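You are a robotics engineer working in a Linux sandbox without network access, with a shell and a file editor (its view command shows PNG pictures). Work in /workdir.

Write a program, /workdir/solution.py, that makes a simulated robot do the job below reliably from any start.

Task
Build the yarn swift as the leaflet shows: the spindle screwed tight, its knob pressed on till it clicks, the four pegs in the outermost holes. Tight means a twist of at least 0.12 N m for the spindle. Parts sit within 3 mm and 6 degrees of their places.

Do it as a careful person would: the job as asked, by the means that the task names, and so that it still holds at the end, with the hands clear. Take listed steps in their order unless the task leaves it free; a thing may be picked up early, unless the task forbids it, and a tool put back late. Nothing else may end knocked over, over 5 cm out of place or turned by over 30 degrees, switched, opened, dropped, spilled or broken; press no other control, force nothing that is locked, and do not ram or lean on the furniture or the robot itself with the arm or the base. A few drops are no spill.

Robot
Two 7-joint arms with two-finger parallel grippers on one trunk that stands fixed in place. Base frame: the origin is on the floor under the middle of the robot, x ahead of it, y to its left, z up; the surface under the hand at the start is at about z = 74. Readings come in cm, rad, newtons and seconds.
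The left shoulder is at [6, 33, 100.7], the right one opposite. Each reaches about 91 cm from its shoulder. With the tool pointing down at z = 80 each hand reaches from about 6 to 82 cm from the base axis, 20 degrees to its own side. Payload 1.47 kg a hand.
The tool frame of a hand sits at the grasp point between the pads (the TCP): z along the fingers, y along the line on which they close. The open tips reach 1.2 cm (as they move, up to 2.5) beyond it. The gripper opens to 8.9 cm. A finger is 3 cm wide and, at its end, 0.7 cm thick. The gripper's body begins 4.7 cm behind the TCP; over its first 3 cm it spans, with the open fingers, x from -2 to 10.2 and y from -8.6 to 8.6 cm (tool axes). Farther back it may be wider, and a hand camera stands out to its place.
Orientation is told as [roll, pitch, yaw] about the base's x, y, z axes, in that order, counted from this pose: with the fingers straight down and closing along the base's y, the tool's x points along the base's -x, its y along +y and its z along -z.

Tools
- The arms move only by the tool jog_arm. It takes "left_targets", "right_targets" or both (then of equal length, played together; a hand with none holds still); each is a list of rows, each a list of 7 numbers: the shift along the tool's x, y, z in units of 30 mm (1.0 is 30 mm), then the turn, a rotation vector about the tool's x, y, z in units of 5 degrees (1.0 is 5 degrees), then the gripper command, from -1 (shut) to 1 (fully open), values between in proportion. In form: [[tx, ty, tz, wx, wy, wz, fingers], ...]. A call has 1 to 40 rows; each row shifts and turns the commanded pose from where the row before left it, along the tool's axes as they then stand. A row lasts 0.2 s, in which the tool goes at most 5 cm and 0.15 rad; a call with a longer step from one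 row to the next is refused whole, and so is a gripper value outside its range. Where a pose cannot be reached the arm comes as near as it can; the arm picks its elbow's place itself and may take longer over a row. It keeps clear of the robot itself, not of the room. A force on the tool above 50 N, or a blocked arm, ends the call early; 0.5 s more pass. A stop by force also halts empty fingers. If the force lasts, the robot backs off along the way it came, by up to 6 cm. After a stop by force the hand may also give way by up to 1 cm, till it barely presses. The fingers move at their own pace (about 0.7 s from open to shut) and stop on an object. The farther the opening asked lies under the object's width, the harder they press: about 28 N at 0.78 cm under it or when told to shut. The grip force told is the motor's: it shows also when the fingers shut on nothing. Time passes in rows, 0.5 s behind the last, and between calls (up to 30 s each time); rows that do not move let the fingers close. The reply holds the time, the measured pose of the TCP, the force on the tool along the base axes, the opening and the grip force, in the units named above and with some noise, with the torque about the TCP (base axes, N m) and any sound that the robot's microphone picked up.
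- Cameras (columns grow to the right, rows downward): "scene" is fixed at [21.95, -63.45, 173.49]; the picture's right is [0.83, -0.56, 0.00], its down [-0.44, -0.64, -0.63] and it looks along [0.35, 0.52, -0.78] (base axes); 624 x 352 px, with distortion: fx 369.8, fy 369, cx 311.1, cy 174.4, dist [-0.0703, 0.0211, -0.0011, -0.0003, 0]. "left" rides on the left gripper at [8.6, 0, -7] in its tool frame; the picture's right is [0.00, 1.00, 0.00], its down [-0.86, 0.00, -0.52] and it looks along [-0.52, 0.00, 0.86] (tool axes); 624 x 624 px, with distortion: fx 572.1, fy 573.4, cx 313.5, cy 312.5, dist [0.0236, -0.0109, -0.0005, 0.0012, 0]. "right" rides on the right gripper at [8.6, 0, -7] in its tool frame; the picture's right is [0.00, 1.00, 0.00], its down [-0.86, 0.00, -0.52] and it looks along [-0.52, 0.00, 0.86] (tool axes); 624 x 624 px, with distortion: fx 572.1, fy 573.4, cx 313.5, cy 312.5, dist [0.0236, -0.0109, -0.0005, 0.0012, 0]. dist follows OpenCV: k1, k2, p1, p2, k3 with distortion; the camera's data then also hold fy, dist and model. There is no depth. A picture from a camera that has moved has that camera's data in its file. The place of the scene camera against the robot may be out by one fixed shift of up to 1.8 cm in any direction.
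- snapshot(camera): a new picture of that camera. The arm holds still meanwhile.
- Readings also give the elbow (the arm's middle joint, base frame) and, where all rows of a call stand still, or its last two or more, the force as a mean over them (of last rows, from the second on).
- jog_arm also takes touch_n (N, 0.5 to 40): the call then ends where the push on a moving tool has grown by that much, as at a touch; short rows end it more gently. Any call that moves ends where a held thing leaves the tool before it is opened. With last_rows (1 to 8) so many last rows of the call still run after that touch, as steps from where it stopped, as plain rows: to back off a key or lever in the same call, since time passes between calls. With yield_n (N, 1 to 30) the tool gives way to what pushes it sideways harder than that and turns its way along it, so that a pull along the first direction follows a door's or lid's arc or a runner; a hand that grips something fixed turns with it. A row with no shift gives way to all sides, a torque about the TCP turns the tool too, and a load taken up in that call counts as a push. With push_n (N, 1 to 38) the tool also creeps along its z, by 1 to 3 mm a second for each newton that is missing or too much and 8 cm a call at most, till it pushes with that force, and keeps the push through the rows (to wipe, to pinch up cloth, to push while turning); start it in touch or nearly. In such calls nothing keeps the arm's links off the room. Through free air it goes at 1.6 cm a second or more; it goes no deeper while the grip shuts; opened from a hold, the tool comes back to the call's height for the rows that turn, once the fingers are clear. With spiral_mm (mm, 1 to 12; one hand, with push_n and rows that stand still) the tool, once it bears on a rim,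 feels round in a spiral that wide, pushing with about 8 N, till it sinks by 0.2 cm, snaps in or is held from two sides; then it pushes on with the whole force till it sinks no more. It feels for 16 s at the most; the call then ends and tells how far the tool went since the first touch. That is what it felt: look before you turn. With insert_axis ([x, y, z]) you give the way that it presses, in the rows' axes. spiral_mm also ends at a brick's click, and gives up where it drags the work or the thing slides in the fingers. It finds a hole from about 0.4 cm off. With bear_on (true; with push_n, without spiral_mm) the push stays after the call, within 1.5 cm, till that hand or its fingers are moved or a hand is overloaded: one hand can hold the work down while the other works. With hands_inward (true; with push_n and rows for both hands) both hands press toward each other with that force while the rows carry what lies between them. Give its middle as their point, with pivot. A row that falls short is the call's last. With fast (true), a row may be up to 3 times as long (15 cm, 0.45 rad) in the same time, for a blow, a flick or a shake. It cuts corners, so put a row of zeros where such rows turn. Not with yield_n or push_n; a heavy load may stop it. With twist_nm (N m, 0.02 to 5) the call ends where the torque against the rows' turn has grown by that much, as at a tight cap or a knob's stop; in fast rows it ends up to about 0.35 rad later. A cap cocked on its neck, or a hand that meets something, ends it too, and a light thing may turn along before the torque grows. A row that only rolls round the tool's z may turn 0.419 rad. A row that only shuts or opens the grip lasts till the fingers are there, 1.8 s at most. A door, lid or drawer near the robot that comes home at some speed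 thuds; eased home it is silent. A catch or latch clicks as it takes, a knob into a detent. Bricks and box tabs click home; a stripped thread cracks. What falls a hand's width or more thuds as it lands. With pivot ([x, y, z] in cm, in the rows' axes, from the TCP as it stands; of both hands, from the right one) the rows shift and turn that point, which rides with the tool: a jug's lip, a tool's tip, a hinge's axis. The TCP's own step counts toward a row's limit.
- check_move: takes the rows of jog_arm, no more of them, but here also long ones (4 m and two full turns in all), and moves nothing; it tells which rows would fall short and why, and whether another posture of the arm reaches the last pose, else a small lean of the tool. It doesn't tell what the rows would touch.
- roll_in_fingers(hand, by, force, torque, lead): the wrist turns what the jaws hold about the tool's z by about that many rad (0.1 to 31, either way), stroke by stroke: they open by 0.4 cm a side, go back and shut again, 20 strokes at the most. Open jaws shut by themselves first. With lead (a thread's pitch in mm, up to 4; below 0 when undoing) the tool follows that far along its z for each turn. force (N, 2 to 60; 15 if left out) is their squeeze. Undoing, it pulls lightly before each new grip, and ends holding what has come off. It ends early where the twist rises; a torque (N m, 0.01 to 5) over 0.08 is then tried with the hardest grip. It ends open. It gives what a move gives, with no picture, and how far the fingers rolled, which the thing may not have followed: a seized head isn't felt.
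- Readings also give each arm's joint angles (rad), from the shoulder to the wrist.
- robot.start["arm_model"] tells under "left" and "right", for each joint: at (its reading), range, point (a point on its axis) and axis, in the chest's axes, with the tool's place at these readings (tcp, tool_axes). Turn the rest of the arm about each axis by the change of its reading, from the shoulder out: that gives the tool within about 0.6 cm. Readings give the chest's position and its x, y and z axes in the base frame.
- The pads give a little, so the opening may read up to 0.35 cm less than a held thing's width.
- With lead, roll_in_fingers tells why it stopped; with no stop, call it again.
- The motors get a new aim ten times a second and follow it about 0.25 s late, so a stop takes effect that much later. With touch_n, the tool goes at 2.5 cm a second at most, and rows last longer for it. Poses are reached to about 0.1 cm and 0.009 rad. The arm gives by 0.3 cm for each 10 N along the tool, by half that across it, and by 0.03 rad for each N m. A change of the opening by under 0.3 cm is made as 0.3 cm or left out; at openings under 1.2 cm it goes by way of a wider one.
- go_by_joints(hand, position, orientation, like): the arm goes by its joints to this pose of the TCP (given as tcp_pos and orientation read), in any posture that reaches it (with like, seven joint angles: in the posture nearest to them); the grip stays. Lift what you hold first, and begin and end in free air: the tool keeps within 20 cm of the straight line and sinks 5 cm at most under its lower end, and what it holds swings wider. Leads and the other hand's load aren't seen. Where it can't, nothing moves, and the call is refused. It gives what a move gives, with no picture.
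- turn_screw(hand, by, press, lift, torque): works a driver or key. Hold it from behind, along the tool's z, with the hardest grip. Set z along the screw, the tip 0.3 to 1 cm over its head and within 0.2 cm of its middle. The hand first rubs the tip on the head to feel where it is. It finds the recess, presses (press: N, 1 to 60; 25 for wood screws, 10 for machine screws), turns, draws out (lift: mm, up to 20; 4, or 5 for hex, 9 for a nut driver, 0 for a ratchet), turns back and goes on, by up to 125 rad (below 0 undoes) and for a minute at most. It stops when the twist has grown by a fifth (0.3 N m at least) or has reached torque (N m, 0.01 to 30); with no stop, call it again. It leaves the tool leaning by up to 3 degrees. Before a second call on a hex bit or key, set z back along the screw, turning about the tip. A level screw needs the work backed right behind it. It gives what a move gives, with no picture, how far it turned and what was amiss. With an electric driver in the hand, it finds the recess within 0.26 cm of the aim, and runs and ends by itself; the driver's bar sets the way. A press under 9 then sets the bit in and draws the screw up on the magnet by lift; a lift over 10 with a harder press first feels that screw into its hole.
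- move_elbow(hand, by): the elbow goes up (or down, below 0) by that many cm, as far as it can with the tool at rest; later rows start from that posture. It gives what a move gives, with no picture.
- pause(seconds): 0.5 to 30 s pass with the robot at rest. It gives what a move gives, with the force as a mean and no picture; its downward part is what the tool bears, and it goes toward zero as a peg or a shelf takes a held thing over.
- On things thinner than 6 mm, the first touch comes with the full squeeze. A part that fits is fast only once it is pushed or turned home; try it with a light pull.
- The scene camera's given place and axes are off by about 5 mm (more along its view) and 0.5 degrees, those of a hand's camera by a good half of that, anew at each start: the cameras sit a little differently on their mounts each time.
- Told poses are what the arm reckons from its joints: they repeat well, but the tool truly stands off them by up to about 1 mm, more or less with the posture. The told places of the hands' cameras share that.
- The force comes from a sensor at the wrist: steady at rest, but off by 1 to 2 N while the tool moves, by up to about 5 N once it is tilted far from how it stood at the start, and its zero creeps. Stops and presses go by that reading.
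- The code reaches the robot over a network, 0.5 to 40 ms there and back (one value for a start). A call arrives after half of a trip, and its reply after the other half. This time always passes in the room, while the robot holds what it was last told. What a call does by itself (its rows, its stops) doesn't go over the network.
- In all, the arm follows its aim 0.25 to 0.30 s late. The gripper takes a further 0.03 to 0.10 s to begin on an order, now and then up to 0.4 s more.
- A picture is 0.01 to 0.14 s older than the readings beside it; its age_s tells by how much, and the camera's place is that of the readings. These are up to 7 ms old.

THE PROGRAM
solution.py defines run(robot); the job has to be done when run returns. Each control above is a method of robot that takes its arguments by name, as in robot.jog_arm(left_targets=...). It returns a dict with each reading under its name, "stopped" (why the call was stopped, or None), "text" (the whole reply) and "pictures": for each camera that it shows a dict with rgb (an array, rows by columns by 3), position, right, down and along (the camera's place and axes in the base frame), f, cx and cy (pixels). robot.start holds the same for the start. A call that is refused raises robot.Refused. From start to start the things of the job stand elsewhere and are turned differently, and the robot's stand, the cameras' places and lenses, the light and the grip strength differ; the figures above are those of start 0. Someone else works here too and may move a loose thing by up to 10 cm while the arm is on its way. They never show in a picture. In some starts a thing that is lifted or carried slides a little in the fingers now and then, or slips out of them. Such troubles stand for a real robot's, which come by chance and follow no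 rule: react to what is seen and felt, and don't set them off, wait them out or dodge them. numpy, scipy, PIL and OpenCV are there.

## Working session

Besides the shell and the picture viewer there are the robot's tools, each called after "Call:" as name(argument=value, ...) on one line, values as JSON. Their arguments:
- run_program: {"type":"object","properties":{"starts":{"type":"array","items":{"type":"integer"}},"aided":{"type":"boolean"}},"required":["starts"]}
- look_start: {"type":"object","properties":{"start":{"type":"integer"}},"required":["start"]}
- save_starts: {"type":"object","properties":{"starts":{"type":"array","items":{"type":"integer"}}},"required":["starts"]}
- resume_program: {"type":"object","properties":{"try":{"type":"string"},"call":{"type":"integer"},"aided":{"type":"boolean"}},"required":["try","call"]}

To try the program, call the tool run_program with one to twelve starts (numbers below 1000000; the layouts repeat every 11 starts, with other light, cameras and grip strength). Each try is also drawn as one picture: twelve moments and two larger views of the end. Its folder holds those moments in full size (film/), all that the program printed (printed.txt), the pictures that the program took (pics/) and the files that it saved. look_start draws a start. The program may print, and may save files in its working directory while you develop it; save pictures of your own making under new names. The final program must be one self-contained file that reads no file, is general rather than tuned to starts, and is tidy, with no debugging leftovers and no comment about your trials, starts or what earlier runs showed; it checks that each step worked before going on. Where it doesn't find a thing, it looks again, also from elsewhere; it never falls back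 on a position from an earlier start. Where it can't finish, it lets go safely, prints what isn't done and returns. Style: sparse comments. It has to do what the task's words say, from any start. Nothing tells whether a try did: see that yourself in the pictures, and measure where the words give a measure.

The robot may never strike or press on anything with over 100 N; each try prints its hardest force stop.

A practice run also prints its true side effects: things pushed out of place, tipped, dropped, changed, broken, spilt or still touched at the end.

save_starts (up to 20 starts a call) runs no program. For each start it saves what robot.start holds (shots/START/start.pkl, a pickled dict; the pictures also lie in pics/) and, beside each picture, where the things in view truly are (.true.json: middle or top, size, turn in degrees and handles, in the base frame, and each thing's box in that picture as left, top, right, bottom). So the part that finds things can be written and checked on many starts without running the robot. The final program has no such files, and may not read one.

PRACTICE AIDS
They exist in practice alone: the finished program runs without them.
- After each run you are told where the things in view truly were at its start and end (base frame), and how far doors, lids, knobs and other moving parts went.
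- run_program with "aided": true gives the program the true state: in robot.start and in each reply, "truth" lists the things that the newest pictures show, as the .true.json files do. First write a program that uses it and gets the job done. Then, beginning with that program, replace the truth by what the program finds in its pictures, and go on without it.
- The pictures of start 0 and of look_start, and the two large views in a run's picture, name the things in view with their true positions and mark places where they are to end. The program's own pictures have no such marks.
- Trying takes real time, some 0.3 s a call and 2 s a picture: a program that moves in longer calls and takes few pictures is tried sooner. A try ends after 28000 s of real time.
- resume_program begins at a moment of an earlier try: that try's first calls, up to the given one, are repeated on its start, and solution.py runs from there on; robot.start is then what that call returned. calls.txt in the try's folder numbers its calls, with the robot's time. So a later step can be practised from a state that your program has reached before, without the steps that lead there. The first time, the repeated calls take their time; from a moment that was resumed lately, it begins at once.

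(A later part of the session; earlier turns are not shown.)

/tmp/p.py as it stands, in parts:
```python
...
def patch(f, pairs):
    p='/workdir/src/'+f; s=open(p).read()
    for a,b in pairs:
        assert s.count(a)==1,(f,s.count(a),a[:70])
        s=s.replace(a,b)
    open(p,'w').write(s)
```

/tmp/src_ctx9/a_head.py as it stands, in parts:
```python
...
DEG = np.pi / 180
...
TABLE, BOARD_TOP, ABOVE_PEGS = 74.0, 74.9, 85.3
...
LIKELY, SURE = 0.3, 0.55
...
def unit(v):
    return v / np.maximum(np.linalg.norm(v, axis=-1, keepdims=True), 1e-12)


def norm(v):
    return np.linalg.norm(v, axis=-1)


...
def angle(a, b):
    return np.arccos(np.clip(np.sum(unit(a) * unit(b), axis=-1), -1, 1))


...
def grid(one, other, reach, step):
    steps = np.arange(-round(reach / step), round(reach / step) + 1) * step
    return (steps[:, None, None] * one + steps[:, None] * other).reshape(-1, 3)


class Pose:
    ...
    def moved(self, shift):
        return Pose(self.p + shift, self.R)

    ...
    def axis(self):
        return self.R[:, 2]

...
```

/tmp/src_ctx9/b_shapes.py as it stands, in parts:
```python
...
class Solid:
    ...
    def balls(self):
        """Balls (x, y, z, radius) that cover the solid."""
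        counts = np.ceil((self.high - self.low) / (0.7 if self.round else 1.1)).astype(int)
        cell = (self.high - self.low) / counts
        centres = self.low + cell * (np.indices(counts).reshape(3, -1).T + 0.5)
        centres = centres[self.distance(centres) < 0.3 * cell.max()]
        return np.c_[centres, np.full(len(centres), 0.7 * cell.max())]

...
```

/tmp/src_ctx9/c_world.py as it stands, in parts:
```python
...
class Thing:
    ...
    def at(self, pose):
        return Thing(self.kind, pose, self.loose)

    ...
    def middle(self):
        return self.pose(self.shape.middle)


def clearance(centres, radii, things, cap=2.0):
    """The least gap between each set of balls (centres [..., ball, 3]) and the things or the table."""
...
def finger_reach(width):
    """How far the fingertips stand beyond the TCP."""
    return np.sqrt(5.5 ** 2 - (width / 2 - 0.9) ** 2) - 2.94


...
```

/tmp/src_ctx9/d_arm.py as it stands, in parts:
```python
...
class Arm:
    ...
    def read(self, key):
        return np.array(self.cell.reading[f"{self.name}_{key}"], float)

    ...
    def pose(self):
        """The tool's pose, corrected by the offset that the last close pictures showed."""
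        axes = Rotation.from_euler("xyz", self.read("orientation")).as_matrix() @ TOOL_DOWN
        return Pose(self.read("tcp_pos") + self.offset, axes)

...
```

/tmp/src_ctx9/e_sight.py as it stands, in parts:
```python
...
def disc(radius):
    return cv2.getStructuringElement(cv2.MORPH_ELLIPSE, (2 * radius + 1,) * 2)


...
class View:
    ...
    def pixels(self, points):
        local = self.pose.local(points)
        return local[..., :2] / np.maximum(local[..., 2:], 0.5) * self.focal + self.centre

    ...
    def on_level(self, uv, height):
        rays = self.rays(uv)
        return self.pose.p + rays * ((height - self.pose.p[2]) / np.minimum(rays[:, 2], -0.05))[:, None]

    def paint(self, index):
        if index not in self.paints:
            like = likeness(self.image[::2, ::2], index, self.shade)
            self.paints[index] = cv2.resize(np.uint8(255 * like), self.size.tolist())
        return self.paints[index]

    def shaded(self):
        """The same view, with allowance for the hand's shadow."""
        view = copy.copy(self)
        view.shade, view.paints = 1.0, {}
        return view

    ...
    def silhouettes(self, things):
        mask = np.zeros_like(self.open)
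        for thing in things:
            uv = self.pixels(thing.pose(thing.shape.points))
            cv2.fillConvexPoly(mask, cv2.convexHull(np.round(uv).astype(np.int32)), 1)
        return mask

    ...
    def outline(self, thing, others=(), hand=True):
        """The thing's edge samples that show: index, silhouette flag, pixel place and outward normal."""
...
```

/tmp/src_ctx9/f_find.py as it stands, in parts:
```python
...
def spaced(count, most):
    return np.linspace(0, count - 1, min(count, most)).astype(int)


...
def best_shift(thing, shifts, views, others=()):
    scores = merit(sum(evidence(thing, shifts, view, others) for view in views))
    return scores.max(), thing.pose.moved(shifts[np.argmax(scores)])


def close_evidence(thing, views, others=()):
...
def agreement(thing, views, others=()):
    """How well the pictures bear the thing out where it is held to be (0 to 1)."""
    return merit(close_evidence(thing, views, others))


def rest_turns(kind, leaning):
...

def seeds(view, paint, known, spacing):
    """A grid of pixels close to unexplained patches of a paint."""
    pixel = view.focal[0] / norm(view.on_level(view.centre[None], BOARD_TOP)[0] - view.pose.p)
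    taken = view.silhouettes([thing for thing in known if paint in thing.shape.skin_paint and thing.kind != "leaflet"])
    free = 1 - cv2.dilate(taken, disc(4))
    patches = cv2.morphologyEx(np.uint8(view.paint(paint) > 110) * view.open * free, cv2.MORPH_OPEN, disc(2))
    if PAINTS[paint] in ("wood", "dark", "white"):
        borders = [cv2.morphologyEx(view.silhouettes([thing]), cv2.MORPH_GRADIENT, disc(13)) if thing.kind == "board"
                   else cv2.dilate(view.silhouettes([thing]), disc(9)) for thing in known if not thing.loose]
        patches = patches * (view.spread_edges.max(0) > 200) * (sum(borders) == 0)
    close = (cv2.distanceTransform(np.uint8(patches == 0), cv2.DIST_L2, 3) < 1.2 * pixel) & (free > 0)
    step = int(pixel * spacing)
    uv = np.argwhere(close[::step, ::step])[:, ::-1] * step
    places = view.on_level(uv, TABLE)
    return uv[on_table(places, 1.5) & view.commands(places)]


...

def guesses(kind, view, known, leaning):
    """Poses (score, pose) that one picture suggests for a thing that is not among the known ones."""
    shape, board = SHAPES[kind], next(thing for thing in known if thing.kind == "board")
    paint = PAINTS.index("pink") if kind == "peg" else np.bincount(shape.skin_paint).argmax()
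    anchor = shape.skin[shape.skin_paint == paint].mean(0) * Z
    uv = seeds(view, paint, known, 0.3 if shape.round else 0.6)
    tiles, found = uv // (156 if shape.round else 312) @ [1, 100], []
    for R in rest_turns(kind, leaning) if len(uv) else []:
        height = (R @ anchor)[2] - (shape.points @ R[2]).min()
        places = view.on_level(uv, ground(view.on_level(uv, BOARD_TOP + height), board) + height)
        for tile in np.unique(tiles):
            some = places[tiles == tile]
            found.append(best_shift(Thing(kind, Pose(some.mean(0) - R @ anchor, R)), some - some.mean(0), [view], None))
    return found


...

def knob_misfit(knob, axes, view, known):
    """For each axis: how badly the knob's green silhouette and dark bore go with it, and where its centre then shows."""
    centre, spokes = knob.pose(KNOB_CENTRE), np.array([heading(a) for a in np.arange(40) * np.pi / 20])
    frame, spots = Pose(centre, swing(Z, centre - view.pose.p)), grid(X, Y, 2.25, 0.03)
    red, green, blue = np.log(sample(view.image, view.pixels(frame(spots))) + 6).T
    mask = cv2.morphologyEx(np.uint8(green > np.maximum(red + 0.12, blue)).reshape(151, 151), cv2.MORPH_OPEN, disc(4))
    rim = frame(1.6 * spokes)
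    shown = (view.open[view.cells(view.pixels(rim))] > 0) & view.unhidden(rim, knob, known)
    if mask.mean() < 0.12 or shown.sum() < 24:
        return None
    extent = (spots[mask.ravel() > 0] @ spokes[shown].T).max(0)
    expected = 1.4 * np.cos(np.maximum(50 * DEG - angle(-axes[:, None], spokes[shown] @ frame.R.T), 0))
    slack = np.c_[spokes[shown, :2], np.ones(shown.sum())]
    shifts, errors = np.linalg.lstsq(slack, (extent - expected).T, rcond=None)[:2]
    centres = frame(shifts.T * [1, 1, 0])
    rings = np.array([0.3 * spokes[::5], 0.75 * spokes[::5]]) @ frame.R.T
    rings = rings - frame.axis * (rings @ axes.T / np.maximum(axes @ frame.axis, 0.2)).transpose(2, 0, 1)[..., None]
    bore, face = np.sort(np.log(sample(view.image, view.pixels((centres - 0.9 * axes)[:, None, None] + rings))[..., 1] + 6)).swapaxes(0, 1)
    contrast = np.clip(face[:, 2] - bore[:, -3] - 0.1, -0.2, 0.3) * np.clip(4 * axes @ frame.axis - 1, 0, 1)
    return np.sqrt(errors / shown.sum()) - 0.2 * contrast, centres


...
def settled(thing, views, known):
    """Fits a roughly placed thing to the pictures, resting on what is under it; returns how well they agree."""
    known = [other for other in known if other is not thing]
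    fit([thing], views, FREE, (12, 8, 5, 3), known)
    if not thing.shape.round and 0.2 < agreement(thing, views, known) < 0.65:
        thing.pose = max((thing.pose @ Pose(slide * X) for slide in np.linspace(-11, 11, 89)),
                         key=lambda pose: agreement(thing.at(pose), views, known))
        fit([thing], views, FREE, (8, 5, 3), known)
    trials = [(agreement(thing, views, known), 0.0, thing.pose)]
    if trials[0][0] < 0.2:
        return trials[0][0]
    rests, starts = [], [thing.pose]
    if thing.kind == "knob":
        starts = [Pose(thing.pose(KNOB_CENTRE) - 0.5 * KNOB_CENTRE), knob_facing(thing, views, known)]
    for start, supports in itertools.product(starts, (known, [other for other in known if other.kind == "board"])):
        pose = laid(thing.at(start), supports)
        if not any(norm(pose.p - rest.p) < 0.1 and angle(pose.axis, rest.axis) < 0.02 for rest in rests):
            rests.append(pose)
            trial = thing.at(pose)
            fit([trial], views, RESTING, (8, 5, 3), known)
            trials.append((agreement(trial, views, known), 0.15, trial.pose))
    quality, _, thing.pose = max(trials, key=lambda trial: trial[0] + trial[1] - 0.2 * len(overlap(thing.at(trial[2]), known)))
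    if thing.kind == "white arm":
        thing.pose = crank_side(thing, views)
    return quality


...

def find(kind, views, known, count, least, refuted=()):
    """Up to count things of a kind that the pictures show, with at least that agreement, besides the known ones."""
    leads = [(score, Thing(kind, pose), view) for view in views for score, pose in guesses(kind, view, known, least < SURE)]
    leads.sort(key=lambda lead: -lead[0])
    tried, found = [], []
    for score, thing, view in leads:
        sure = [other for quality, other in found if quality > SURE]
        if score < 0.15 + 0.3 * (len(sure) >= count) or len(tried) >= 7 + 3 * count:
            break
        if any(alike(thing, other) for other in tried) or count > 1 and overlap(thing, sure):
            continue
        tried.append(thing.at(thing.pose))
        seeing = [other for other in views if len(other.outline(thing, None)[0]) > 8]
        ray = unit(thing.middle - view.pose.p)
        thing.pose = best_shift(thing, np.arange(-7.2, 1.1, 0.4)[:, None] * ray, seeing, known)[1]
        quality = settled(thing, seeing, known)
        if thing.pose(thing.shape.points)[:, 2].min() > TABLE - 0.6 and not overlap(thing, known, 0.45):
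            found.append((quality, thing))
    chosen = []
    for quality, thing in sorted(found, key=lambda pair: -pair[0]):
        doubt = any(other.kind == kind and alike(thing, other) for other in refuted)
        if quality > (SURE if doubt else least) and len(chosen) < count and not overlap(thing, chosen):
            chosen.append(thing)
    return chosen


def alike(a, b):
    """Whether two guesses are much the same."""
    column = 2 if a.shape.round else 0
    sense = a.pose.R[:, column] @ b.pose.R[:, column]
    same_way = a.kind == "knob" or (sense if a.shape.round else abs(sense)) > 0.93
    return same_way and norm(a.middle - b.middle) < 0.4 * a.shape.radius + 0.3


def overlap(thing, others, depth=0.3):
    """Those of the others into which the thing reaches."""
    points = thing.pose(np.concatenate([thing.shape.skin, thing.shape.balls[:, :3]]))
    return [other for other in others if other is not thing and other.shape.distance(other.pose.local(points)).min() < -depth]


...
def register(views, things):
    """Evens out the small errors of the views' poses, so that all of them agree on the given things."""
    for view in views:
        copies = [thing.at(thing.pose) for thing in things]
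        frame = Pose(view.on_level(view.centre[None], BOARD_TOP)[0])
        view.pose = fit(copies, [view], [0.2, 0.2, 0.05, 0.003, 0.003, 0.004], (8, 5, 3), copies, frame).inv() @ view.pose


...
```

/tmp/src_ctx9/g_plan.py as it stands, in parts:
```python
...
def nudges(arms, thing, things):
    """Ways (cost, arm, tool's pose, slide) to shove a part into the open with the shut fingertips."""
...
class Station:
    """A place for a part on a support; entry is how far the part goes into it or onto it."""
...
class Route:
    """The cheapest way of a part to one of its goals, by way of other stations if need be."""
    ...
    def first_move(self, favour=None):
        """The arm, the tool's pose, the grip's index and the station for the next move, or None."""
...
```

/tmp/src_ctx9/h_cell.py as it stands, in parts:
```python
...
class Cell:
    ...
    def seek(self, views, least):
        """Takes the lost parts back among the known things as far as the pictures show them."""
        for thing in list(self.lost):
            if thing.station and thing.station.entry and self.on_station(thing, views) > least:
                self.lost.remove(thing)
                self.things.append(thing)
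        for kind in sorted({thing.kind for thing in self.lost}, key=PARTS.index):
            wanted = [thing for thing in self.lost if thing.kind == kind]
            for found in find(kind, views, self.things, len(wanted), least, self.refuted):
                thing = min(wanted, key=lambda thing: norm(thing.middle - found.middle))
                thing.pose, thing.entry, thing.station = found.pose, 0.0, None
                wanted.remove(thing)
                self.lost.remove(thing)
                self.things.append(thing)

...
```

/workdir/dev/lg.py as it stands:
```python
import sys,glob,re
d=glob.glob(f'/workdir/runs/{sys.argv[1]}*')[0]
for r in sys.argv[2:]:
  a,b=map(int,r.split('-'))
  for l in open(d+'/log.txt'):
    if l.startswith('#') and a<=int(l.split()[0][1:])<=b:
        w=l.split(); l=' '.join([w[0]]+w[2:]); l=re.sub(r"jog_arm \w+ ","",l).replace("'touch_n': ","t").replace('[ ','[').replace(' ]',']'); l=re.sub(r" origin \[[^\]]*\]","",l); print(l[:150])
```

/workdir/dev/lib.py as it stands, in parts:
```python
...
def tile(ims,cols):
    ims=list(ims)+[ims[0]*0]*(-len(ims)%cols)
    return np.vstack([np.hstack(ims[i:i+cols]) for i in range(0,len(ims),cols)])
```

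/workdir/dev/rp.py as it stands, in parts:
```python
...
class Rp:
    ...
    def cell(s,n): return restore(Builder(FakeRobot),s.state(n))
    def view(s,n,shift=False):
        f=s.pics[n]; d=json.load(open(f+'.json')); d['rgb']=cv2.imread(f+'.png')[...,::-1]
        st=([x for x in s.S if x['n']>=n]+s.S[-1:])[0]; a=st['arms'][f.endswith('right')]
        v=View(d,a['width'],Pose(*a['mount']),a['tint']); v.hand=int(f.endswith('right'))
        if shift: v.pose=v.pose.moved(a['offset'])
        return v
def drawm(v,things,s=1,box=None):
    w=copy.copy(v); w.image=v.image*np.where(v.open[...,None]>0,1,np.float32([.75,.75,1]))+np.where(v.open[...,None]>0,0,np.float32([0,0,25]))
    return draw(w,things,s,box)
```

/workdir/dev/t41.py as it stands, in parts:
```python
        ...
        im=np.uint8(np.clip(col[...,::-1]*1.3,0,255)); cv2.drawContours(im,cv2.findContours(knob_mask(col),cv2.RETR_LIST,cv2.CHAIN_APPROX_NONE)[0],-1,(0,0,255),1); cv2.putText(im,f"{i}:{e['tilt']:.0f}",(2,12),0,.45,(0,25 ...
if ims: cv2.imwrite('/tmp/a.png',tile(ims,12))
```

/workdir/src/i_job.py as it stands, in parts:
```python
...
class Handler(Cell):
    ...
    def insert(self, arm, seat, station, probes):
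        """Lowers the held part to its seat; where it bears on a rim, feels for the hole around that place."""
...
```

```bash
cd /workdir; cat > /tmp/k3.py <<'E'
exec(open('/workdir/dev/rp.py').read())
R=Rp('runs/034_start67'); c=R.cell(325)
k=c.knob; k.pose=Pose([60.09,-4.34,78.44-1.15])
r=Route(c.arms,k,[Station(c.spindle, Pose([0, 0, 6.85]), 0.85)],c.things); m=r.first_move(); print(r.cost,m and (m[0].name,m[1].p,m[1].axis),r.slide)
E
OMP_NUM_THREADS=1 python3 /tmp/k3.py; python3 dev/lg.py 034_start64 560-700 | grep -v "^#[0-9]* *[0-9]* {" | cut -c1-130 | head -50; ls /tmp/knobs.pkl /tmp/exp.py
```

```text
inf None None
#562 FOUND crank pin [82.02 -24.77 79.07] tilt 150 q0.45
#562 plan crank pin 14.9 right w0.8 c2.3 lean42u yaw111 -> board via
#566 LOSE crank pin [82.02 -24.77 79.07]
#566 inspect right 2 offset [0.02 0.05 0.04] crank pin q0.17 at [82.02 -24.77 79.07] |err [21.52 -21.97 -1.33] tilt 150.0/0 LOST [
#592 FOUND crank pin [82.61 -26.15 77.] tilt 148 q0.45
#592 plan crank pin 14.9 right w1.8 c2.8 lean31u yaw-94 -> board via
#596 LOSE crank pin [82.61 -26.15 77.]
#596 inspect right 2 offset [0.02 0.06 0.04] crank pin q0.16 at [82.61 -26.15 77.] |err [22.11 -23.35 -3.4] tilt 148.1/0 LOST ['cr
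#622 FOUND crank pin [82.74 -29.16 76.22] tilt 146 q0.42
#622 plan crank pin 15.1 right w1.8 c2.8 lean31u yaw94 -> board via
#626 LOSE crank pin [82.74 -29.16 76.22]
#626 inspect right 2 offset [0.03 0.07 0.02] crank pin q0.13 at [82.74 -29.16 76.22] |err [22.24 -26.36 -4.18] tilt 146.3/0 LOST [
#652 FOUND crank pin [82.76 -27.16 75.15] tilt 105 q0.39
#652 plan crank pin None
#652 UNBLOCK crank pin [82.76 -27.16 75.15]
#652 NUDGE crank pin [82.76 -27.16 75.15]
#656 LOSE crank pin [82.76 -27.16 75.15]
#656 inspect right 2 offset [0.04 0.06 0.01] crank pin q0.17 at [82.76 -27.16 75.15] |err [22.26 -24.36 -5.25] tilt 105.1/0 LOST [
#656 nudged True []
#682 FOUND crank pin [82.77 -29.04 76.16] tilt 145 q0.44
#682 plan crank pin 15.0 right w1.8 c2.8 lean30u yaw-94 -> board via
#686 LOSE crank pin [82.77 -29.04 76.16]
#686 inspect right 2 offset [0.03 0.04 0.] crank pin q0.21 at [82.77 -29.04 76.16] |err [22.27 -26.24 -4.24] tilt 144.7/0 LOST ['c
/tmp/knobs.pklls: cannot access '/tmp/exp.py': No such file or directory
```

```bash
cd /workdir; cat >> /tmp/k3.py <<'E'
print(c.foot.pose.p,c.rotor[0].pose.yaw/DEG)
t=time.time()
for o in sorted(nudges(c.arms,k,c.things),key=lambda o:o[0])[:6]: print(round(o[0],1),o[1].name,o[2].p,o[2].axis,o[3], 'tip',o[2]([0,0,finger_reach(0)]))
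print(time.time()-t)
E
OMP_NUM_THREADS=1 python3 /tmp/k3.py; python3 dev/lg.py 034_start64 470-562 | grep -v "^#[0-9]* *[0-9]* {" | cut -c1-130 | head -30
```

```text
inf None None
[64.83 -3.69 74.9 ] -43.51715326650165
-1.5 left [59.38 -4.   81.82] [ 0.  0. -1.] [-10.   0.   0.] tip [59.38 -4.   79.34]
-1.4 right [59.38 -4.   81.82] [ 0.  0. -1.] [-10.   0.   0.] tip [59.38 -4.   79.34]
-1.4 right [59.47 -3.7  81.78] [ 0.  0. -1.] [-11.26   6.5    0.  ] tip [59.47 -3.7  79.29]
-1.2 right [60.14 -4.08 82.1 ] [-0.3   0.17 -0.94] [-11.26   6.5    0.  ] tip [59.4  -3.66 79.76]
-1.2 left [59.47 -3.7  81.78] [ 0.  0. -1.] [-11.26   6.5    0.  ] tip [59.47 -3.7  79.29]
-1.2 right [59.16 -3.98 82.08] [-0.24  0.24 -0.94] [-12.56  -7.25   0.  ] tip [58.56 -3.38 79.74]
3.497126579284668
#484 inserted off [-0.04 0.06 0.2]
#488 truth skein peg [76.0, -13.6, 84.3] tilt 0
#488 inspect right 1 offset [0.04 -0.01 -0.01] peg q0.79 at [76.04 -13.51 84.36] |err [0.04 0.09 0.06] tilt 0.4/0
#488 BRING peg [79.28 -37.72 79.71] 1
#488 plan peg 0.3 right w2.0 c0.0 lean15u yaw180 -> blue arm goal
#492 inspect right 2 offset [0.04 0. 0.04] peg q0.74 at [79.27 -37.72 79.71] |err [0.07 0.18 0.01] tilt 0.2/0
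#492 plan peg -1.2 right w2.0 c0.0 lean15u yaw180 -> blue arm goal
#495 taken w 1.87 grip 28.2
#498 truth skein peg [58.3, 1.4, 90.9] tilt 0
#498 hold peg mid [-0.03 -0. -0.01] rot [0. -0.4 0.] q0.71 |err [-0.03 0.07 -0.02] tilt 0.7/0
#500 truth skein peg [53.7, 8.1, 86.8] tilt 0
#500 hold peg mid [-0. -0. 0.] rot [-0. 0. -0.] q0.75 |err [-0.01 0.06 0.02] tilt 0.2/0
#500 inspect right 2 offset [0.01 -0.05 -0.04] foot |err [-0.02 0.15 0.] tilt 0.1/0 dyaw -0.1
#500 aim shift [0.01 -0.01 -0.01]
#500 insert lean15u yaw-140 told seat [53.54 7.91 89.47]
#516 inserted off [-0.04 -0.08 0.28]
#520 truth skein peg [53.8, 8.0, 84.3] tilt 0
#520 inspect right 1 offset [0. -0.23 -0.01] peg q0.86 at [53.72 7.87 84.35] |err [-0.08 -0.13 0.05] tilt 0.4/0
#520 BRING crank pin [77.24 35.57 78.01] 1
#520 plan crank pin 0.2 left w0.8 c0.0 lean15u yaw180 -> white arm goal
#525 inspect left 2 offset [-0.03 0.15 -0.02] crank pin q0.80 at [77.23 35.56 78.02] |err [-0.07 0.16 0.02] tilt 0.5/0
#525 plan crank pin -1.3 left w0.8 c0.0 lean15u yaw-180 -> white arm goal
#529 taken w 0.79 grip 27.7
#531 truth crank pin [65.1, -0.7, 88.9] tilt 0
#531 hold crank pin mid [0.01 -0. 0.02] rot [-0. -0.4 -0.] q0.37 |err [-0.07 0.03 0.08] tilt 0.6/0
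#533 truth crank pin [60.8, -7.5, 85.2] tilt 0
#533 hold crank pin mid [0.01 0. 0.01] rot [-0. 0.1 -0.] q0.29 |err [-0.06 0.01 0.01] tilt 0.4/0
#533 inspect left 2 offset [0.04 0.03 -0.02] foot |err [-0.02 0.09 0.] tilt 0.1/0 dyaw -0.1
#533 aim shift [0.01 -0.01 0.01]
#534 DROP crank pin [60.54 -2.74 86.38]
```

```bash
cd /workdir; cat > /tmp/k4.py <<'E'
exec(open('/workdir/dev/rp.py').read())
R=Rp('runs/034_start64'); c=R.cell(534); ims=[]
pin=c.parts[13]; pin.pose=Pose([60.5,-2.8,77.3])
if pin in c.things: c.things.remove(pin)
ns=[n for n in sorted(R.pics) if 534<n<=592]; print(ns)
for n in ns:
    v=R.view(n,True); u=v.pixels(pin.middle).astype(int)
    if (u>60).all() and (u<564).all():
        im=drawm(v,[],2,(u[0]-60,u[1]-60,120,120)); cv2.putText(im,f"{n} q{agreement(pin,[v],c.things):.2f}",(2,14),0,.5,(0,0,255),1); ims.append(im)
cv2.imwrite('/tmp/a.png',tile(ims[:12],4))
E
OMP_NUM_THREADS=1 python3 /tmp/k4.py
```

```text
[537, 540, 542, 545, 547, 549, 551, 553, 556, 558, 560, 562, 564, 566, 568, 570, 572, 575, 577, 579, 581, 583, 585, 588, 590, 592]
```

View /tmp/a.png

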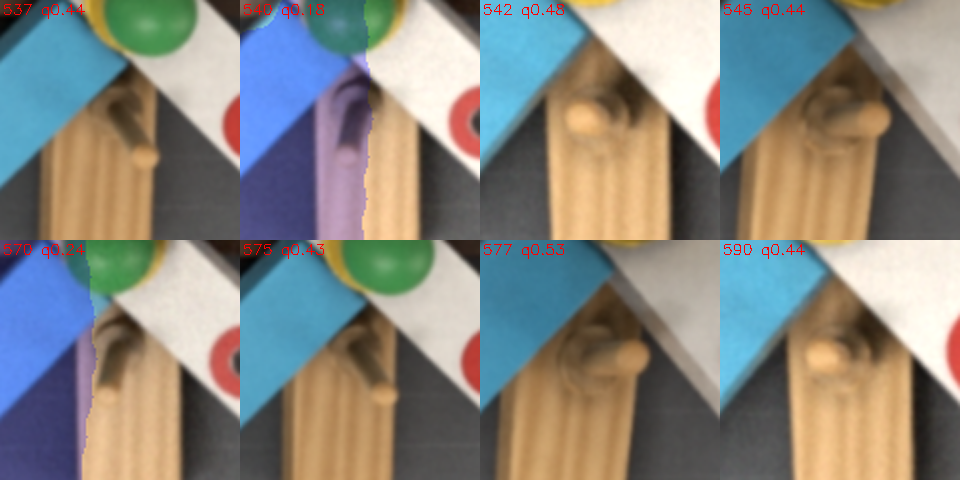

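```bash
cd /workdir; rm -rf /tmp/src_ctx10; cp -r src /tmp/src_ctx10; cat > /tmp/e1.py <<'E'
import sys; sys.path.insert(0,'/tmp')
from p import patch
patch('f_find.py',[
('''def seeds(view, paint, known, spacing):
    """A grid of pixels close to unexplained patches of a paint."""
    pixel = view.focal[0] / norm(view.on_level(view.centre[None], BOARD_TOP)[0] - view.pose.p)
    taken = view.silhouettes([thing for thing in known if paint in thing.shape.skin_paint and thing.kind != "leaflet"])
    free = 1 - cv2.dilate(taken, disc(4))
''','''def seeds(view, paint, known, spacing, thorough):
    """A grid of pixels close to unexplained patches of a paint; a thorough search takes in the bars' tops."""
    pixel = view.focal[0] / norm(view.on_level(view.centre[None], BOARD_TOP)[0] - view.pose.p)
    alike = [thing for thing in known if paint in thing.shape.skin_paint and thing.kind != "leaflet"]
    free = 1 - cv2.dilate(view.silhouettes([thing for thing in alike if thing.shape.round or not thorough]), disc(4))
'''),
('''def guesses(kind, view, known, leaning):''','''def guesses(kind, view, known, thorough):'''),
('''    uv = seeds(view, paint, known, 0.3 if shape.round else 0.6)''','''    uv = seeds(view, paint, known, 0.3 if shape.round else 0.6, thorough and shape.round)'''),
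('''    for R in rest_turns(kind, leaning) if''','''    for R in rest_turns(kind, thorough) if'''),
('''def knob_misfit(''','''def propped(thing, known):
    """Whether a round part has something under or beside it on both sides of its middle."""
    points = thing.pose(thing.shape.points[spaced(len(thing.shape.points), 600)])
    touching = points[clearance(points[:, None], 0, known) < 0.4]
    along = (touching - thing.pose(thing.shape.balls[:, :3].mean(0))) @ unit(thing.pose.axis * [1, 1, 0])
    return len(along) > 0 and along.min() < 0.5 and along.max() > -0.5


def knob_misfit('''),
('''    trials = [(agreement(thing, views, known), 0.0, thing.pose)]
    if trials[0][0] < 0.2:
        return trials[0][0]
''','''    quality = agreement(thing, views, known)
    if quality < 0.2:
        return quality
    trials = [(quality - 0.2 * (thing.shape.round and not propped(thing, known)), 0.0, thing.pose)]
'''),
('''def find(kind, views, known, count, least, refuted=()):
    """Up to count things of a kind that the pictures show, with at least that agreement, besides the known ones."""
    leads = [(score, Thing(kind, pose), view) for view in views for score, pose in guesses(kind, view, known, least < SURE)]
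    leads.sort(key=lambda lead: -lead[0])
''','''def find(wanted, views, known, least, refuted):
    """The wanted things, all of one kind, as far as the pictures show them with at least that agreement."""
    def odds(thing):
        near = max(np.exp(-norm(thing.middle - other.middle) / 12) for other in wanted)
        return thorough * (0.15 * near - 0.05 * sum(norm(thing.middle - other.middle) < 6 for other in refuted))

    kind, count, thorough = wanted[0].kind, len(wanted), least < SURE
    refuted = [other for other in refuted if other.kind == kind]
    leads = [(score, Thing(kind, pose), view) for view in views for score, pose in guesses(kind, view, known, thorough)]
    leads.sort(key=lambda lead: -lead[0] - odds(lead[1]))
'''),
('''    for quality, thing in sorted(found, key=lambda pair: -pair[0]):
        doubt = any(other.kind == kind and alike(thing, other) for other in refuted)
''','''    for quality, thing in sorted(found, key=lambda pair: -pair[0] - odds(pair[1])):
        doubt = any(alike(thing, other) for other in refuted)
'''),
])
patch('h_cell.py',[('find(kind, views, self.things, len(wanted), least, self.refuted)','find(list(wanted), views, self.things, least, self.refuted)')])
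E
python3 /tmp/e1.py; sed -i 's/    alike = \[thing for thing in known if paint/    same = [thing for thing in known if paint/; s/for thing in alike if thing.shape.round/for thing in same if thing.shape.round/' src/f_find.py
cat > /tmp/k5.py <<'E'
exec(open('/workdir/dev/rp.py').read())
run,a,b,i=sys.argv[1],int(sys.argv[2]),int(sys.argv[3]),int(sys.argv[4])
R=Rp('runs/'+run); c=R.cell(a)
pin=c.parts[i]
if len(sys.argv)>5: pin.pose=pin.pose.moved(np.array(eval(sys.argv[5]))-pin.middle)
if pin in c.things: c.things.remove(pin)
ns=[n for n in sorted(R.pics) if a<n<=b]; print(ns,pin.kind,pin.middle)
vs=[R.view(n,True) for n in ns]; register(vs,c.things)
_s=settled
def settled(t,v,k):
    m=t.middle; q=_s(t,v,k); print('  ',m,'->',t.middle,f'tilt {angle(t.pose.axis,Z)/DEG:.0f} q{q:.2f}'); return q
for least in SURE,LIKELY:
    t=time.time(); f=find([pin],vs,c.things,least,[]); print(least,[(x.middle,angle(x.pose.axis,Z)/DEG) for x in f],time.time()-t)
E
OMP_NUM_THREADS=1 python3 /tmp/k5.py 034_start64 534 562 13 "[60.5,-2.7,86]"
```

```text
[537, 540, 542, 545, 547, 549, 551, 553, 556, 558, 560, 562] crank pin [60.5 -2.7 86. ]
   [ 83.06 -27.02  75.12] -> [ 82.65 -27.05  74.99] tilt 102 q0.29
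   [ 82.86 -27.6   74.07] -> [ 82.6  -27.04  75.36] tilt 110 q0.37
   [47.72 10.03 76.33] -> [47.8  10.01 75.45] tilt 94 q0.33
   [29.53 10.54 78.2 ] -> [29.35 10.52 77.92] tilt 107 q0.19
   [ 83.28 -27.85  74.07] -> [ 82.95 -28.04  75.12] tilt 104 q0.41
   [47.38 10.08 75.09] -> [47.69 10.22 74.64] tilt 103 q0.19
   [47.67 22.72 75.35] -> [47.83 22.67 75.33] tilt 104 q0.19
   [ 82.64 -24.66  76.39] -> [ 82.68 -24.62  77.1 ] tilt 0 q0.29
   [33.77 32.85 79.51] -> [33.78 32.93 79.47] tilt 96 q0.16
   [63.97 38.37 75.15] -> [64.06 38.48 75.43] tilt 95 q0.26
0.55 [] 5.952509164810181
   [55.03 -3.72 78.17] -> [55.05 -3.82 78.8 ] tilt 63 q0.26
   [60.62 -3.35 78.51] -> [60.64 -3.46 78.47] tilt 122 q0.28
   [59.8  -2.97 77.94] -> [60.27 -3.09 80.36] tilt 14 q0.28
   [59.97 -2.46 77.94] -> [59.91 -2.25 80.49] tilt 48 q0.22
   [75.01 -1.97 77.55] -> [74.89 -1.81 79.95] tilt 23 q0.37
   [ 83.06 -27.02  75.12] -> [ 82.65 -27.05  74.99] tilt 102 q0.29
   [58.81 -3.06 79.1 ] -> [58.89 -3.3  79.17] tilt 58 q0.28
   [59.87 -2.31 78.11] -> [59.92 -2.26 78.16] tilt 151 q0.36
   [60.84 -2.99 77.56] -> [60.82 -2.92 79.93] tilt 40 q0.26
   [58.62 -2.73 80.44] -> [58.48 -2.82 79.17] tilt 121 q0.30
0.3 [(array([74.89, -1.81, 79.95]), np.float64(22.746423716654473))] 24.002111434936523
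```

```bash
cd /workdir; cat > /tmp/k6.py <<'E'
exec(open('/workdir/dev/rp.py').read())
R=Rp('runs/034_start64'); c=R.cell(534); pin=c.parts[13]; pin.pose=Pose([60.5,-2.8,77.3]); c.things.remove(pin) if pin in c.things else 0
ns=[n for n in sorted(R.pics) if 534<n<=562]
vs=[R.view(n,True) for n in ns]; register(vs,c.things)
leads=[(s,Thing('crank pin',p),v,n) for v,n in zip(vs,ns) for s,p in guesses('crank pin',v,c.things,True)]
leads.sort(key=lambda l:-l[0]); print(len(leads),[round(leads[i][0],2) for i in (0,10,50,100,300,1000)])
for i,(s,t,v,n) in enumerate(leads):
    if t.pose.axis[2]>.99 and angle(t.middle-v.pose.p,pin.middle-v.pose.p)<0.02: print(i,n,round(s,2),t.middle)
see=[v for v in vs if len(v.outline(pin,None)[0])>8]
print('true',best_shift(pin,grid(X,Y,.3,.1),see,c.things)[0],[round(best_shift(pin,grid(X,Y,.3,.1),[v],None)[0],2) for v in see])
t0=time.time(); out=[]
for s,t,v,n in leads[:300]:
    see=[o for o in vs if len(o.outline(t,None)[0])>8]
    sc,p=best_shift(t,np.arange(-7.2,1.1,.4)[:,None]*unit(t.middle-v.pose.p),see,None); out.append((sc,s,t.at(p)))
print(time.time()-t0)
for sc,s,t in sorted(out,key=lambda o:-o[0])[:12]: print(round(sc,2),round(s,2),t.middle,round(angle(t.pose.axis,Z)/DEG))
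q=settled(pin,see:=[v for v in vs if len(v.outline(pin,None)[0])>8],c.things); print(q,pin.middle)
E
OMP_NUM_THREADS=1 python3 /tmp/k6.py
```

```text
14256 [np.float64(0.75), np.float64(0.69), np.float64(0.65), np.float64(0.63), np.float64(0.57), np.float64(0.43)]
9 542 0.7 [60.48 -2.4  78.  ]
17 545 0.68 [60.63 -3.49 78.  ]
154 540 0.61 [59.14 -3.19 78.  ]
291 537 0.57 [59.6 -3.4 78. ]
314 537 0.56 [59.3  -3.41 78.  ]
633 545 0.49 [60.18 -2.82 78.  ]
true 0.7408581564657587 [np.float64(0.6), np.float64(0.55), np.float64(0.74), np.float64(0.67)]
1.1122398376464844
0.68 0.7 [60.43 -2.68 80.79] 0
0.68 0.68 [60.61 -2.66 81.09] 0
0.67 0.62 [71.04 -2.9  80.44] 150
0.67 0.62 [71.1  -3.16 79.84] 42
0.66 0.68 [73.23 -2.36 78.59] 65
0.65 0.64 [70.89 -2.85 80.51] 150
0.65 0.63 [70.92 -3.28 79.  ] 42
0.65 0.59 [57.94 -3.26 79.65] 42
0.65 0.6 [55.58 -3.56 76.15] 125
0.64 0.59 [55.61 -2.54 79.  ] 42
0.64 0.63 [70.48 -3.15 79.93] 20
0.64 0.64 [57.8  -3.3  79.59] 42
0.6175412775996516 [60.58 -2.74 80.4 ]
```

```bash
cd /workdir; cat > /tmp/e2.py <<'E'
import sys; sys.path.insert(0,'/tmp')
from p import patch
s=open('/workdir/src/f_find.py').read()
a=s.index('def find(wanted'); b=s.index('def alike(')
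new='''def find(wanted, views, known, least, refuted):
    """The wanted things, all of one kind, as far as the pictures show them with at least that agreement."""
    def odds(thing):
        near = max(np.exp(-norm(thing.middle - other.middle) / 12) for other in wanted)
        return thorough * (0.15 * near - 0.05 * sum(norm(thing.middle - other.middle) < 6 for other in refuted))

    def seeing(thing):
        return [view for view in views if len(view.outline(thing, None)[0]) > 8]

    def along_ray(thing, view, others):
        return best_shift(thing, np.arange(-7.2, 1.1, 0.4)[:, None] * unit(thing.middle - view.pose.p), seeing(thing), others)

    kind, count, thorough = wanted[0].kind, len(wanted), least < SURE
    refuted = [other for other in refuted if other.kind == kind]
    leads = [(score, Thing(kind, pose), view) for view in views for score, pose in guesses(kind, view, known, thorough)]
    leads.sort(key=lambda lead: -lead[0] - odds(lead[1]))
    if thorough:
        leads = sorted(leads[:500], key=lambda lead: -(lead[0] + along_ray(*lead[1:], None)[0]) / 2 - odds(lead[1]))
    tried, found = [], []
    for score, thing, view in leads:
        sure = [other for quality, other in found if quality > SURE]
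        if len(tried) >= 7 + 3 * count + 6 * thorough:
            break
        if (score < 0.15 + 0.3 * (len(sure) >= count) or any(alike(thing, other) for other in tried)
                or count > 1 and overlap(thing, sure)):
            continue
        tried.append(thing.at(thing.pose))
        thing.pose = along_ray(thing, view, known)[1]
        quality = settled(thing, seeing(thing), known)
        if thing.pose(thing.shape.points)[:, 2].min() > TABLE - 0.6 and not overlap(thing, known, 0.45):
            found.append((quality, thing))
    chosen = []
    for quality, thing in sorted(found, key=lambda pair: -pair[0] - odds(pair[1])):
        doubt = any(alike(thing, other) for other in refuted)
        if quality > (SURE if doubt else least) and len(chosen) < count and not overlap(thing, chosen):
            chosen.append(thing)
    return chosen


'''
open('/workdir/src/f_find.py','w').write(s[:a]+new+s[b:])
E
python3 /tmp/e2.py; OMP_NUM_THREADS=1 python3 /tmp/k5.py 034_start64 534 562 13 "[60.5,-2.7,86]" | tail -18 & python3 dev/sum.py 034_start63 | cut -c1-130 | head -40; wait
```

```text
== 034_start63
 cross_foot#39 spindle#62v/9tttttttTT washer#481 blue_arm#503 white_arm#523 hub_disc#543 knob#565! peg#600 peg#656 peg#692v peg#76
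#80 LOSE spindle [42.59 11.96 75.26]
#107 FOUND spindle [44.14 12.66 78.21] tilt 43 q0.35
#112 LOSE spindle [44.14 12.66 78.21]
#139 FOUND spindle [43.62 12.66 77.05] tilt 40 q0.42
#144 LOSE spindle [43.62 12.66 77.05]
#171 FOUND spindle [45.06 14.78 78.41] tilt 37 q0.35
#176 LOSE spindle [45.06 14.78 78.41]
#176 FOUND spindle [42.64 11.93 75.28] tilt 103 q0.59
#181 LOSE spindle [42.64 11.93 75.28]
#265 TROUBLE in recover : the spindle is nowhere to be seen
#293 FOUND spindle [45.09 13.24 78.72] tilt 21 q0.36
#298 LOSE spindle [45.09 13.24 78.72]
#298 FOUND spindle [42.71 11.91 75.29] tilt 103 q0.57
#335 NOT IN off [ 0.04 -0.2 1.59]
#374 NOT IN off [ 0.19 -0.05 1.62]
#424 LOSE peg [68.99 -1.65 76.99]
#424 FOUND peg [67.69 -3.16 76.01] tilt 92 q0.67
#532 2531s   hold white arm mid [-0.01  0.01  0.25] origin [0.02 0.01 0.25] rot [ 0.   2.2 -0.1] q0.81  |err [ 0.01 -0.09 -0.04] t
#571 EXAMINED [ 79.11 -12.12 76.06] |err [-0.09 -0.02 -0.04] tilt 0.0/0
#614 LOSE peg [77.65 20.32 87.49]
#621 FOUND peg [77.66 20.5 79.68] tilt 1 q0.82
#701 LOSE peg [79.82 -9.69 88.76]
#701 TROUBLE in glide : the peg left the fingers
#709 FOUND peg [ 86.46 -11.23 75.11] tilt 92 q0.79
#720 TEXT heard: thud stopped in row 8 (right hand): the held thing left the tool; the commanded pose is now the measure
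#720 LOSE peg [42.5 11.99 84.28]
#720 TROUBLE in glide : the peg left the fingers
#729 FOUND peg [42.75 12.2 75.11] tilt 92 q0.62
#778 3266s   hold peg mid [-0.21 -0.   -0.2 ] origin [-0.21  0.   -0.18] rot [ 0.  -0.3  0. ] q0.45  |err [0.02 0.14 0.34] tilt 92
#800 LOSE peg [53.79 22.69 86.83]
#800 TROUBLE in glide : the peg left the fingers
#825 FOUND peg [38.69 34.88 75.1 ] tilt 92 q0.59
#884 TEXT heard: thud stopped in row 8 (left hand): the held thing left the tool; the commanded pose is now the measured
#884 LOSE crank pin [70.44 46.16 88.74]
#884 TROUBLE in glide : the crank pin left the fingers
#890 FOUND crank pin [70.13 48.55 77.98] tilt 2 q0.74
#939 TEXT heard: thud
#939 LOSE crank grip [61.82 3.95 89.34]
0.55 [] 5.967733144760132
   [60.44 -2.64 80.39] -> [60.58 -2.74 80.39] tilt 0 q0.62
   [55.03 -3.72 78.17] -> [55.05 -3.82 78.8 ] tilt 63 q0.26
   [75.01 -1.97 77.55] -> [74.89 -1.81 79.95] tilt 23 q0.37
   [56.85 -3.84 77.46] -> [57.13 -3.71 79.22] tilt 59 q0.38
   [57.49 -2.47 80.47] -> [57.46 -2.22 78.06] tilt 97 q0.29
   [58.62 -2.73 80.44] -> [58.48 -2.82 79.17] tilt 121 q0.30
   [73.23 -2.36 78.59] -> [73.27 -2.17 78.16] tilt 92 q0.40
   [70.89 -2.85 80.51] -> [70.8  -2.86 79.1 ] tilt 119 q0.32
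   [56.47 -3.57 78.71] -> [56.43 -3.74 78.26] tilt 87 q0.30
   [71.1  -3.16 79.84] -> [71.05 -3.1  78.81] tilt 70 q0.32
   [70.44 -3.12 79.53] -> [70.31 -3.2  79.47] tilt 53 q0.24
   [60.62 -3.35 78.51] -> [60.64 -3.46 78.47] tilt 122 q0.28
   [74.41 -1.99 76.94] -> [74.51 -1.99 79.21] tilt 130 q0.22
   [58.81 -3.06 79.1 ] -> [58.89 -3.3  79.17] tilt 58 q0.28
   [57.9  -2.7  80.78] -> [57.99 -2.6  78.06] tilt 97 q0.37
   [56.61 -3.25 78.65] -> [56.48 -3.46 78.32] tilt 21 q0.64
0.3 [(array([60.58, -2.74, 80.39]), np.float64(0.3804025885561107))] 25.219077348709106
```

```bash
cd /workdir; python3 dev/lg.py 034_start63 62-80 176-181 298-380| grep -v "^#[0-9]* *[0-9]* {" | cut -c1-140; cat > /tmp/k7.py <<'E'
exec(open('/workdir/dev/rp.py').read())
R=Rp('runs/034_start63'); c=R.cell(303); sp=c.spindle; ims=[]; print(sp.middle)
for n in [n for n in sorted(R.pics) if n==80 or 176<n<=181 or 298<n<=303]:
    v=R.view(n,True).shaded(); u=np.clip(v.pixels(sp.middle).astype(int),160,464)
    s=close_evidence(sp,[v],c.things)
    im=drawm(v,[],1,(u[0]-160,u[1]-160,320,320)); cv2.putText(im,f"{n} {s[0]:.0f}/{s[1]:.0f} {s[2]:.0f}/{s[3]:.0f}",(2,14),0,.5,(0,0,255),1); ims.append(im)
cv2.imwrite('/tmp/a.png',tile(ims[:6],3))
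E
OMP_NUM_THREADS=1 python3 /tmp/k7.py
```

```text
#62 truth cross foot [65.0, 12.0, 76.1] tilt 0
#62 inspect left 1 offset [-0.07 0.11 0.03] cross foot q0.87 at [64.91 12.02 76.11] |err [-0.09 0.02 0.01] tilt 0.1/0 dyaw 0.2
#62 TIGHTEN
#62 BRING spindle [71.77 29.07 76.18] 1
#62 plan spindle 8.4 left w1.4 c0.8 lean7u yaw98 -> board via
#66 inspect left 2 offset [0.06 0.01 0.04] spindle q0.81 at [71.77 29.07 76.17] |err [0.07 -0.03 0.07] tilt 103.0/103
#66 plan spindle 6.9 left w1.4 c0.8 lean7u yaw98 -> board via
#70 taken w 1.37 grip 28.0
#72 truth spindle [50.5, 13.0, 87.3] tilt 103
#72 hold spindle mid [0. 0.01 0.01] rot [0. 0. -0.1] q0.42 |err [0.01 -0.03 0.02] tilt 102.8/103
#74 truth spindle [42.4, 12.0, 76.2] tilt 103
#74 hold spindle mid [0. 0. 0.] rot [0. -0. -0.] q0.33 |err [-0.04 -0.08 0.03] tilt 102.8/103
#74 inspect left 2 offset [-0.05 0.03 -0.02] foot |err [-0.11 -0.08 -0.] tilt 0.2/0 dyaw -0.0
#74 insert lean7u yaw90 told seat [42.55 9.52 76.91]
#76 inserted off [0.07 -0.03 -0.04]
#80 truth spindle [42.7, 11.9, 75.2] tilt 103
#80 LOSE spindle [42.59 11.96 75.26]
#80 inspect left 1 offset [-0.08 -0. 0.] spindle q0.43 at [42.59 11.96 75.26] |err [-0.11 0.06 0.06] tilt 103.1/103 LOST ['spindle']
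#176 LOSE spindle [45.06 14.78 78.41]
#176 FOUND spindle [42.64 11.93 75.28] tilt 103 q0.59
#176 inspect left 2 offset [-0.12 -0.03 0.] spindle q0.59 at [42.64 11.93 75.28] |err [-0.06 0.03 0.08] tilt 102.9/103
#176 plan spindle 3.8 right w1.4 c1.5 lean53u yaw-91 -> foot goal
#181 LOSE spindle [42.64 11.93 75.28]
#181 inspect right 2 offset [-0.03 -0.06 0.] spindle q0.49 at [42.64 11.93 75.28] |err [-0.06 0.03 0.08] tilt 102.9/103 LOST ['spindle']
#298 LOSE spindle [45.09 13.24 78.72]
#298 FOUND spindle [42.71 11.91 75.29] tilt 103 q0.57
#298 inspect left 2 offset [-0. -0.02 0.02] spindle q0.57 at [42.71 11.91 75.29] |err [0.01 0.01 0.09] tilt 102.9/103
#298 plan spindle 3.8 right w1.4 c1.5 lean53u yaw-91 -> foot goal
#303 inspect right 2 offset [-0. -0.05 -0.] spindle q0.44 at [42.67 11.91 75.28] |err [-0.03 0.01 0.08] tilt 103.0/103
#303 plan spindle 2.3 right w1.4 c1.5 lean53u yaw-92 -> foot goal
#310 taken w 1.37 grip 28.1
#312 truth spindle [56.3, 6.7, 89.5] tilt 7
#312 hold spindle mid [-0.02 -0. -0.01] rot [-0. -0.7 0.1] q0.35 |err [-0.21 0.12 0.12] tilt 0.4/7
#314 truth spindle [65.2, 12.0, 82.1] tilt 7
#314 hold spindle mid [-0.01 -0. 0.] rot [0. -0.2 -0.] q0.41 |err [-0.21 0.12 0.03] tilt 1.0/7
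#314 inspect right 2 offset [-0.15 -0.1 -0.05] foot |err [-0.2 -0.04 -0.] tilt 0.2/0 dyaw 0.1
#314 insert lean49d yaw-20 told seat [62.81 12.86 82.32]
#335 NOT IN off [0.04 -0.2 1.59]
#337 truth skein peg [67.8, -3.1, 76.0] tilt 93
#337 hold spindle mid [-0.01 0. -0.] rot [-0. -0.3 0.1] q0.39 |err [-0.18 0.18 0.09] tilt 0.1/5
#339 hold spindle mid [-0. -0. 0.01] rot [0. -0.1 -0.] q0.39 |err [-0.17 0.11 0.11] tilt 0.5/6
#339 inspect right 2 offset [-0.13 -0.11 -0.07] foot |err [-0.2 -0.04 -0.] tilt 0.2/0 dyaw 0.1
#339 insert lean49d yaw-20 told seat [62.8 12.87 82.35]
#374 NOT IN off [0.19 -0.05 1.62]
#376 hold spindle mid [-0. 0. -0.] rot [-0.1 -0.2 0.1] q0.40 |err [-0.16 0.1 0.07] tilt 0.3/5
#378 hold spindle mid [0. -0. 0.] rot [0.1 -0. -0.] q0.39 |err [-0.1 0.14 0.02] tilt 0.3/5
#378 inspect right 2 offset [-0.15 -0.1 -0.05] foot |err [-0.17 -0.05 -0.] tilt 0.2/0 dyaw 0.1
#378 insert lean49d yaw-20 told seat [62.85 12.85 82.33]
[42.67 11.91 75.28]
```

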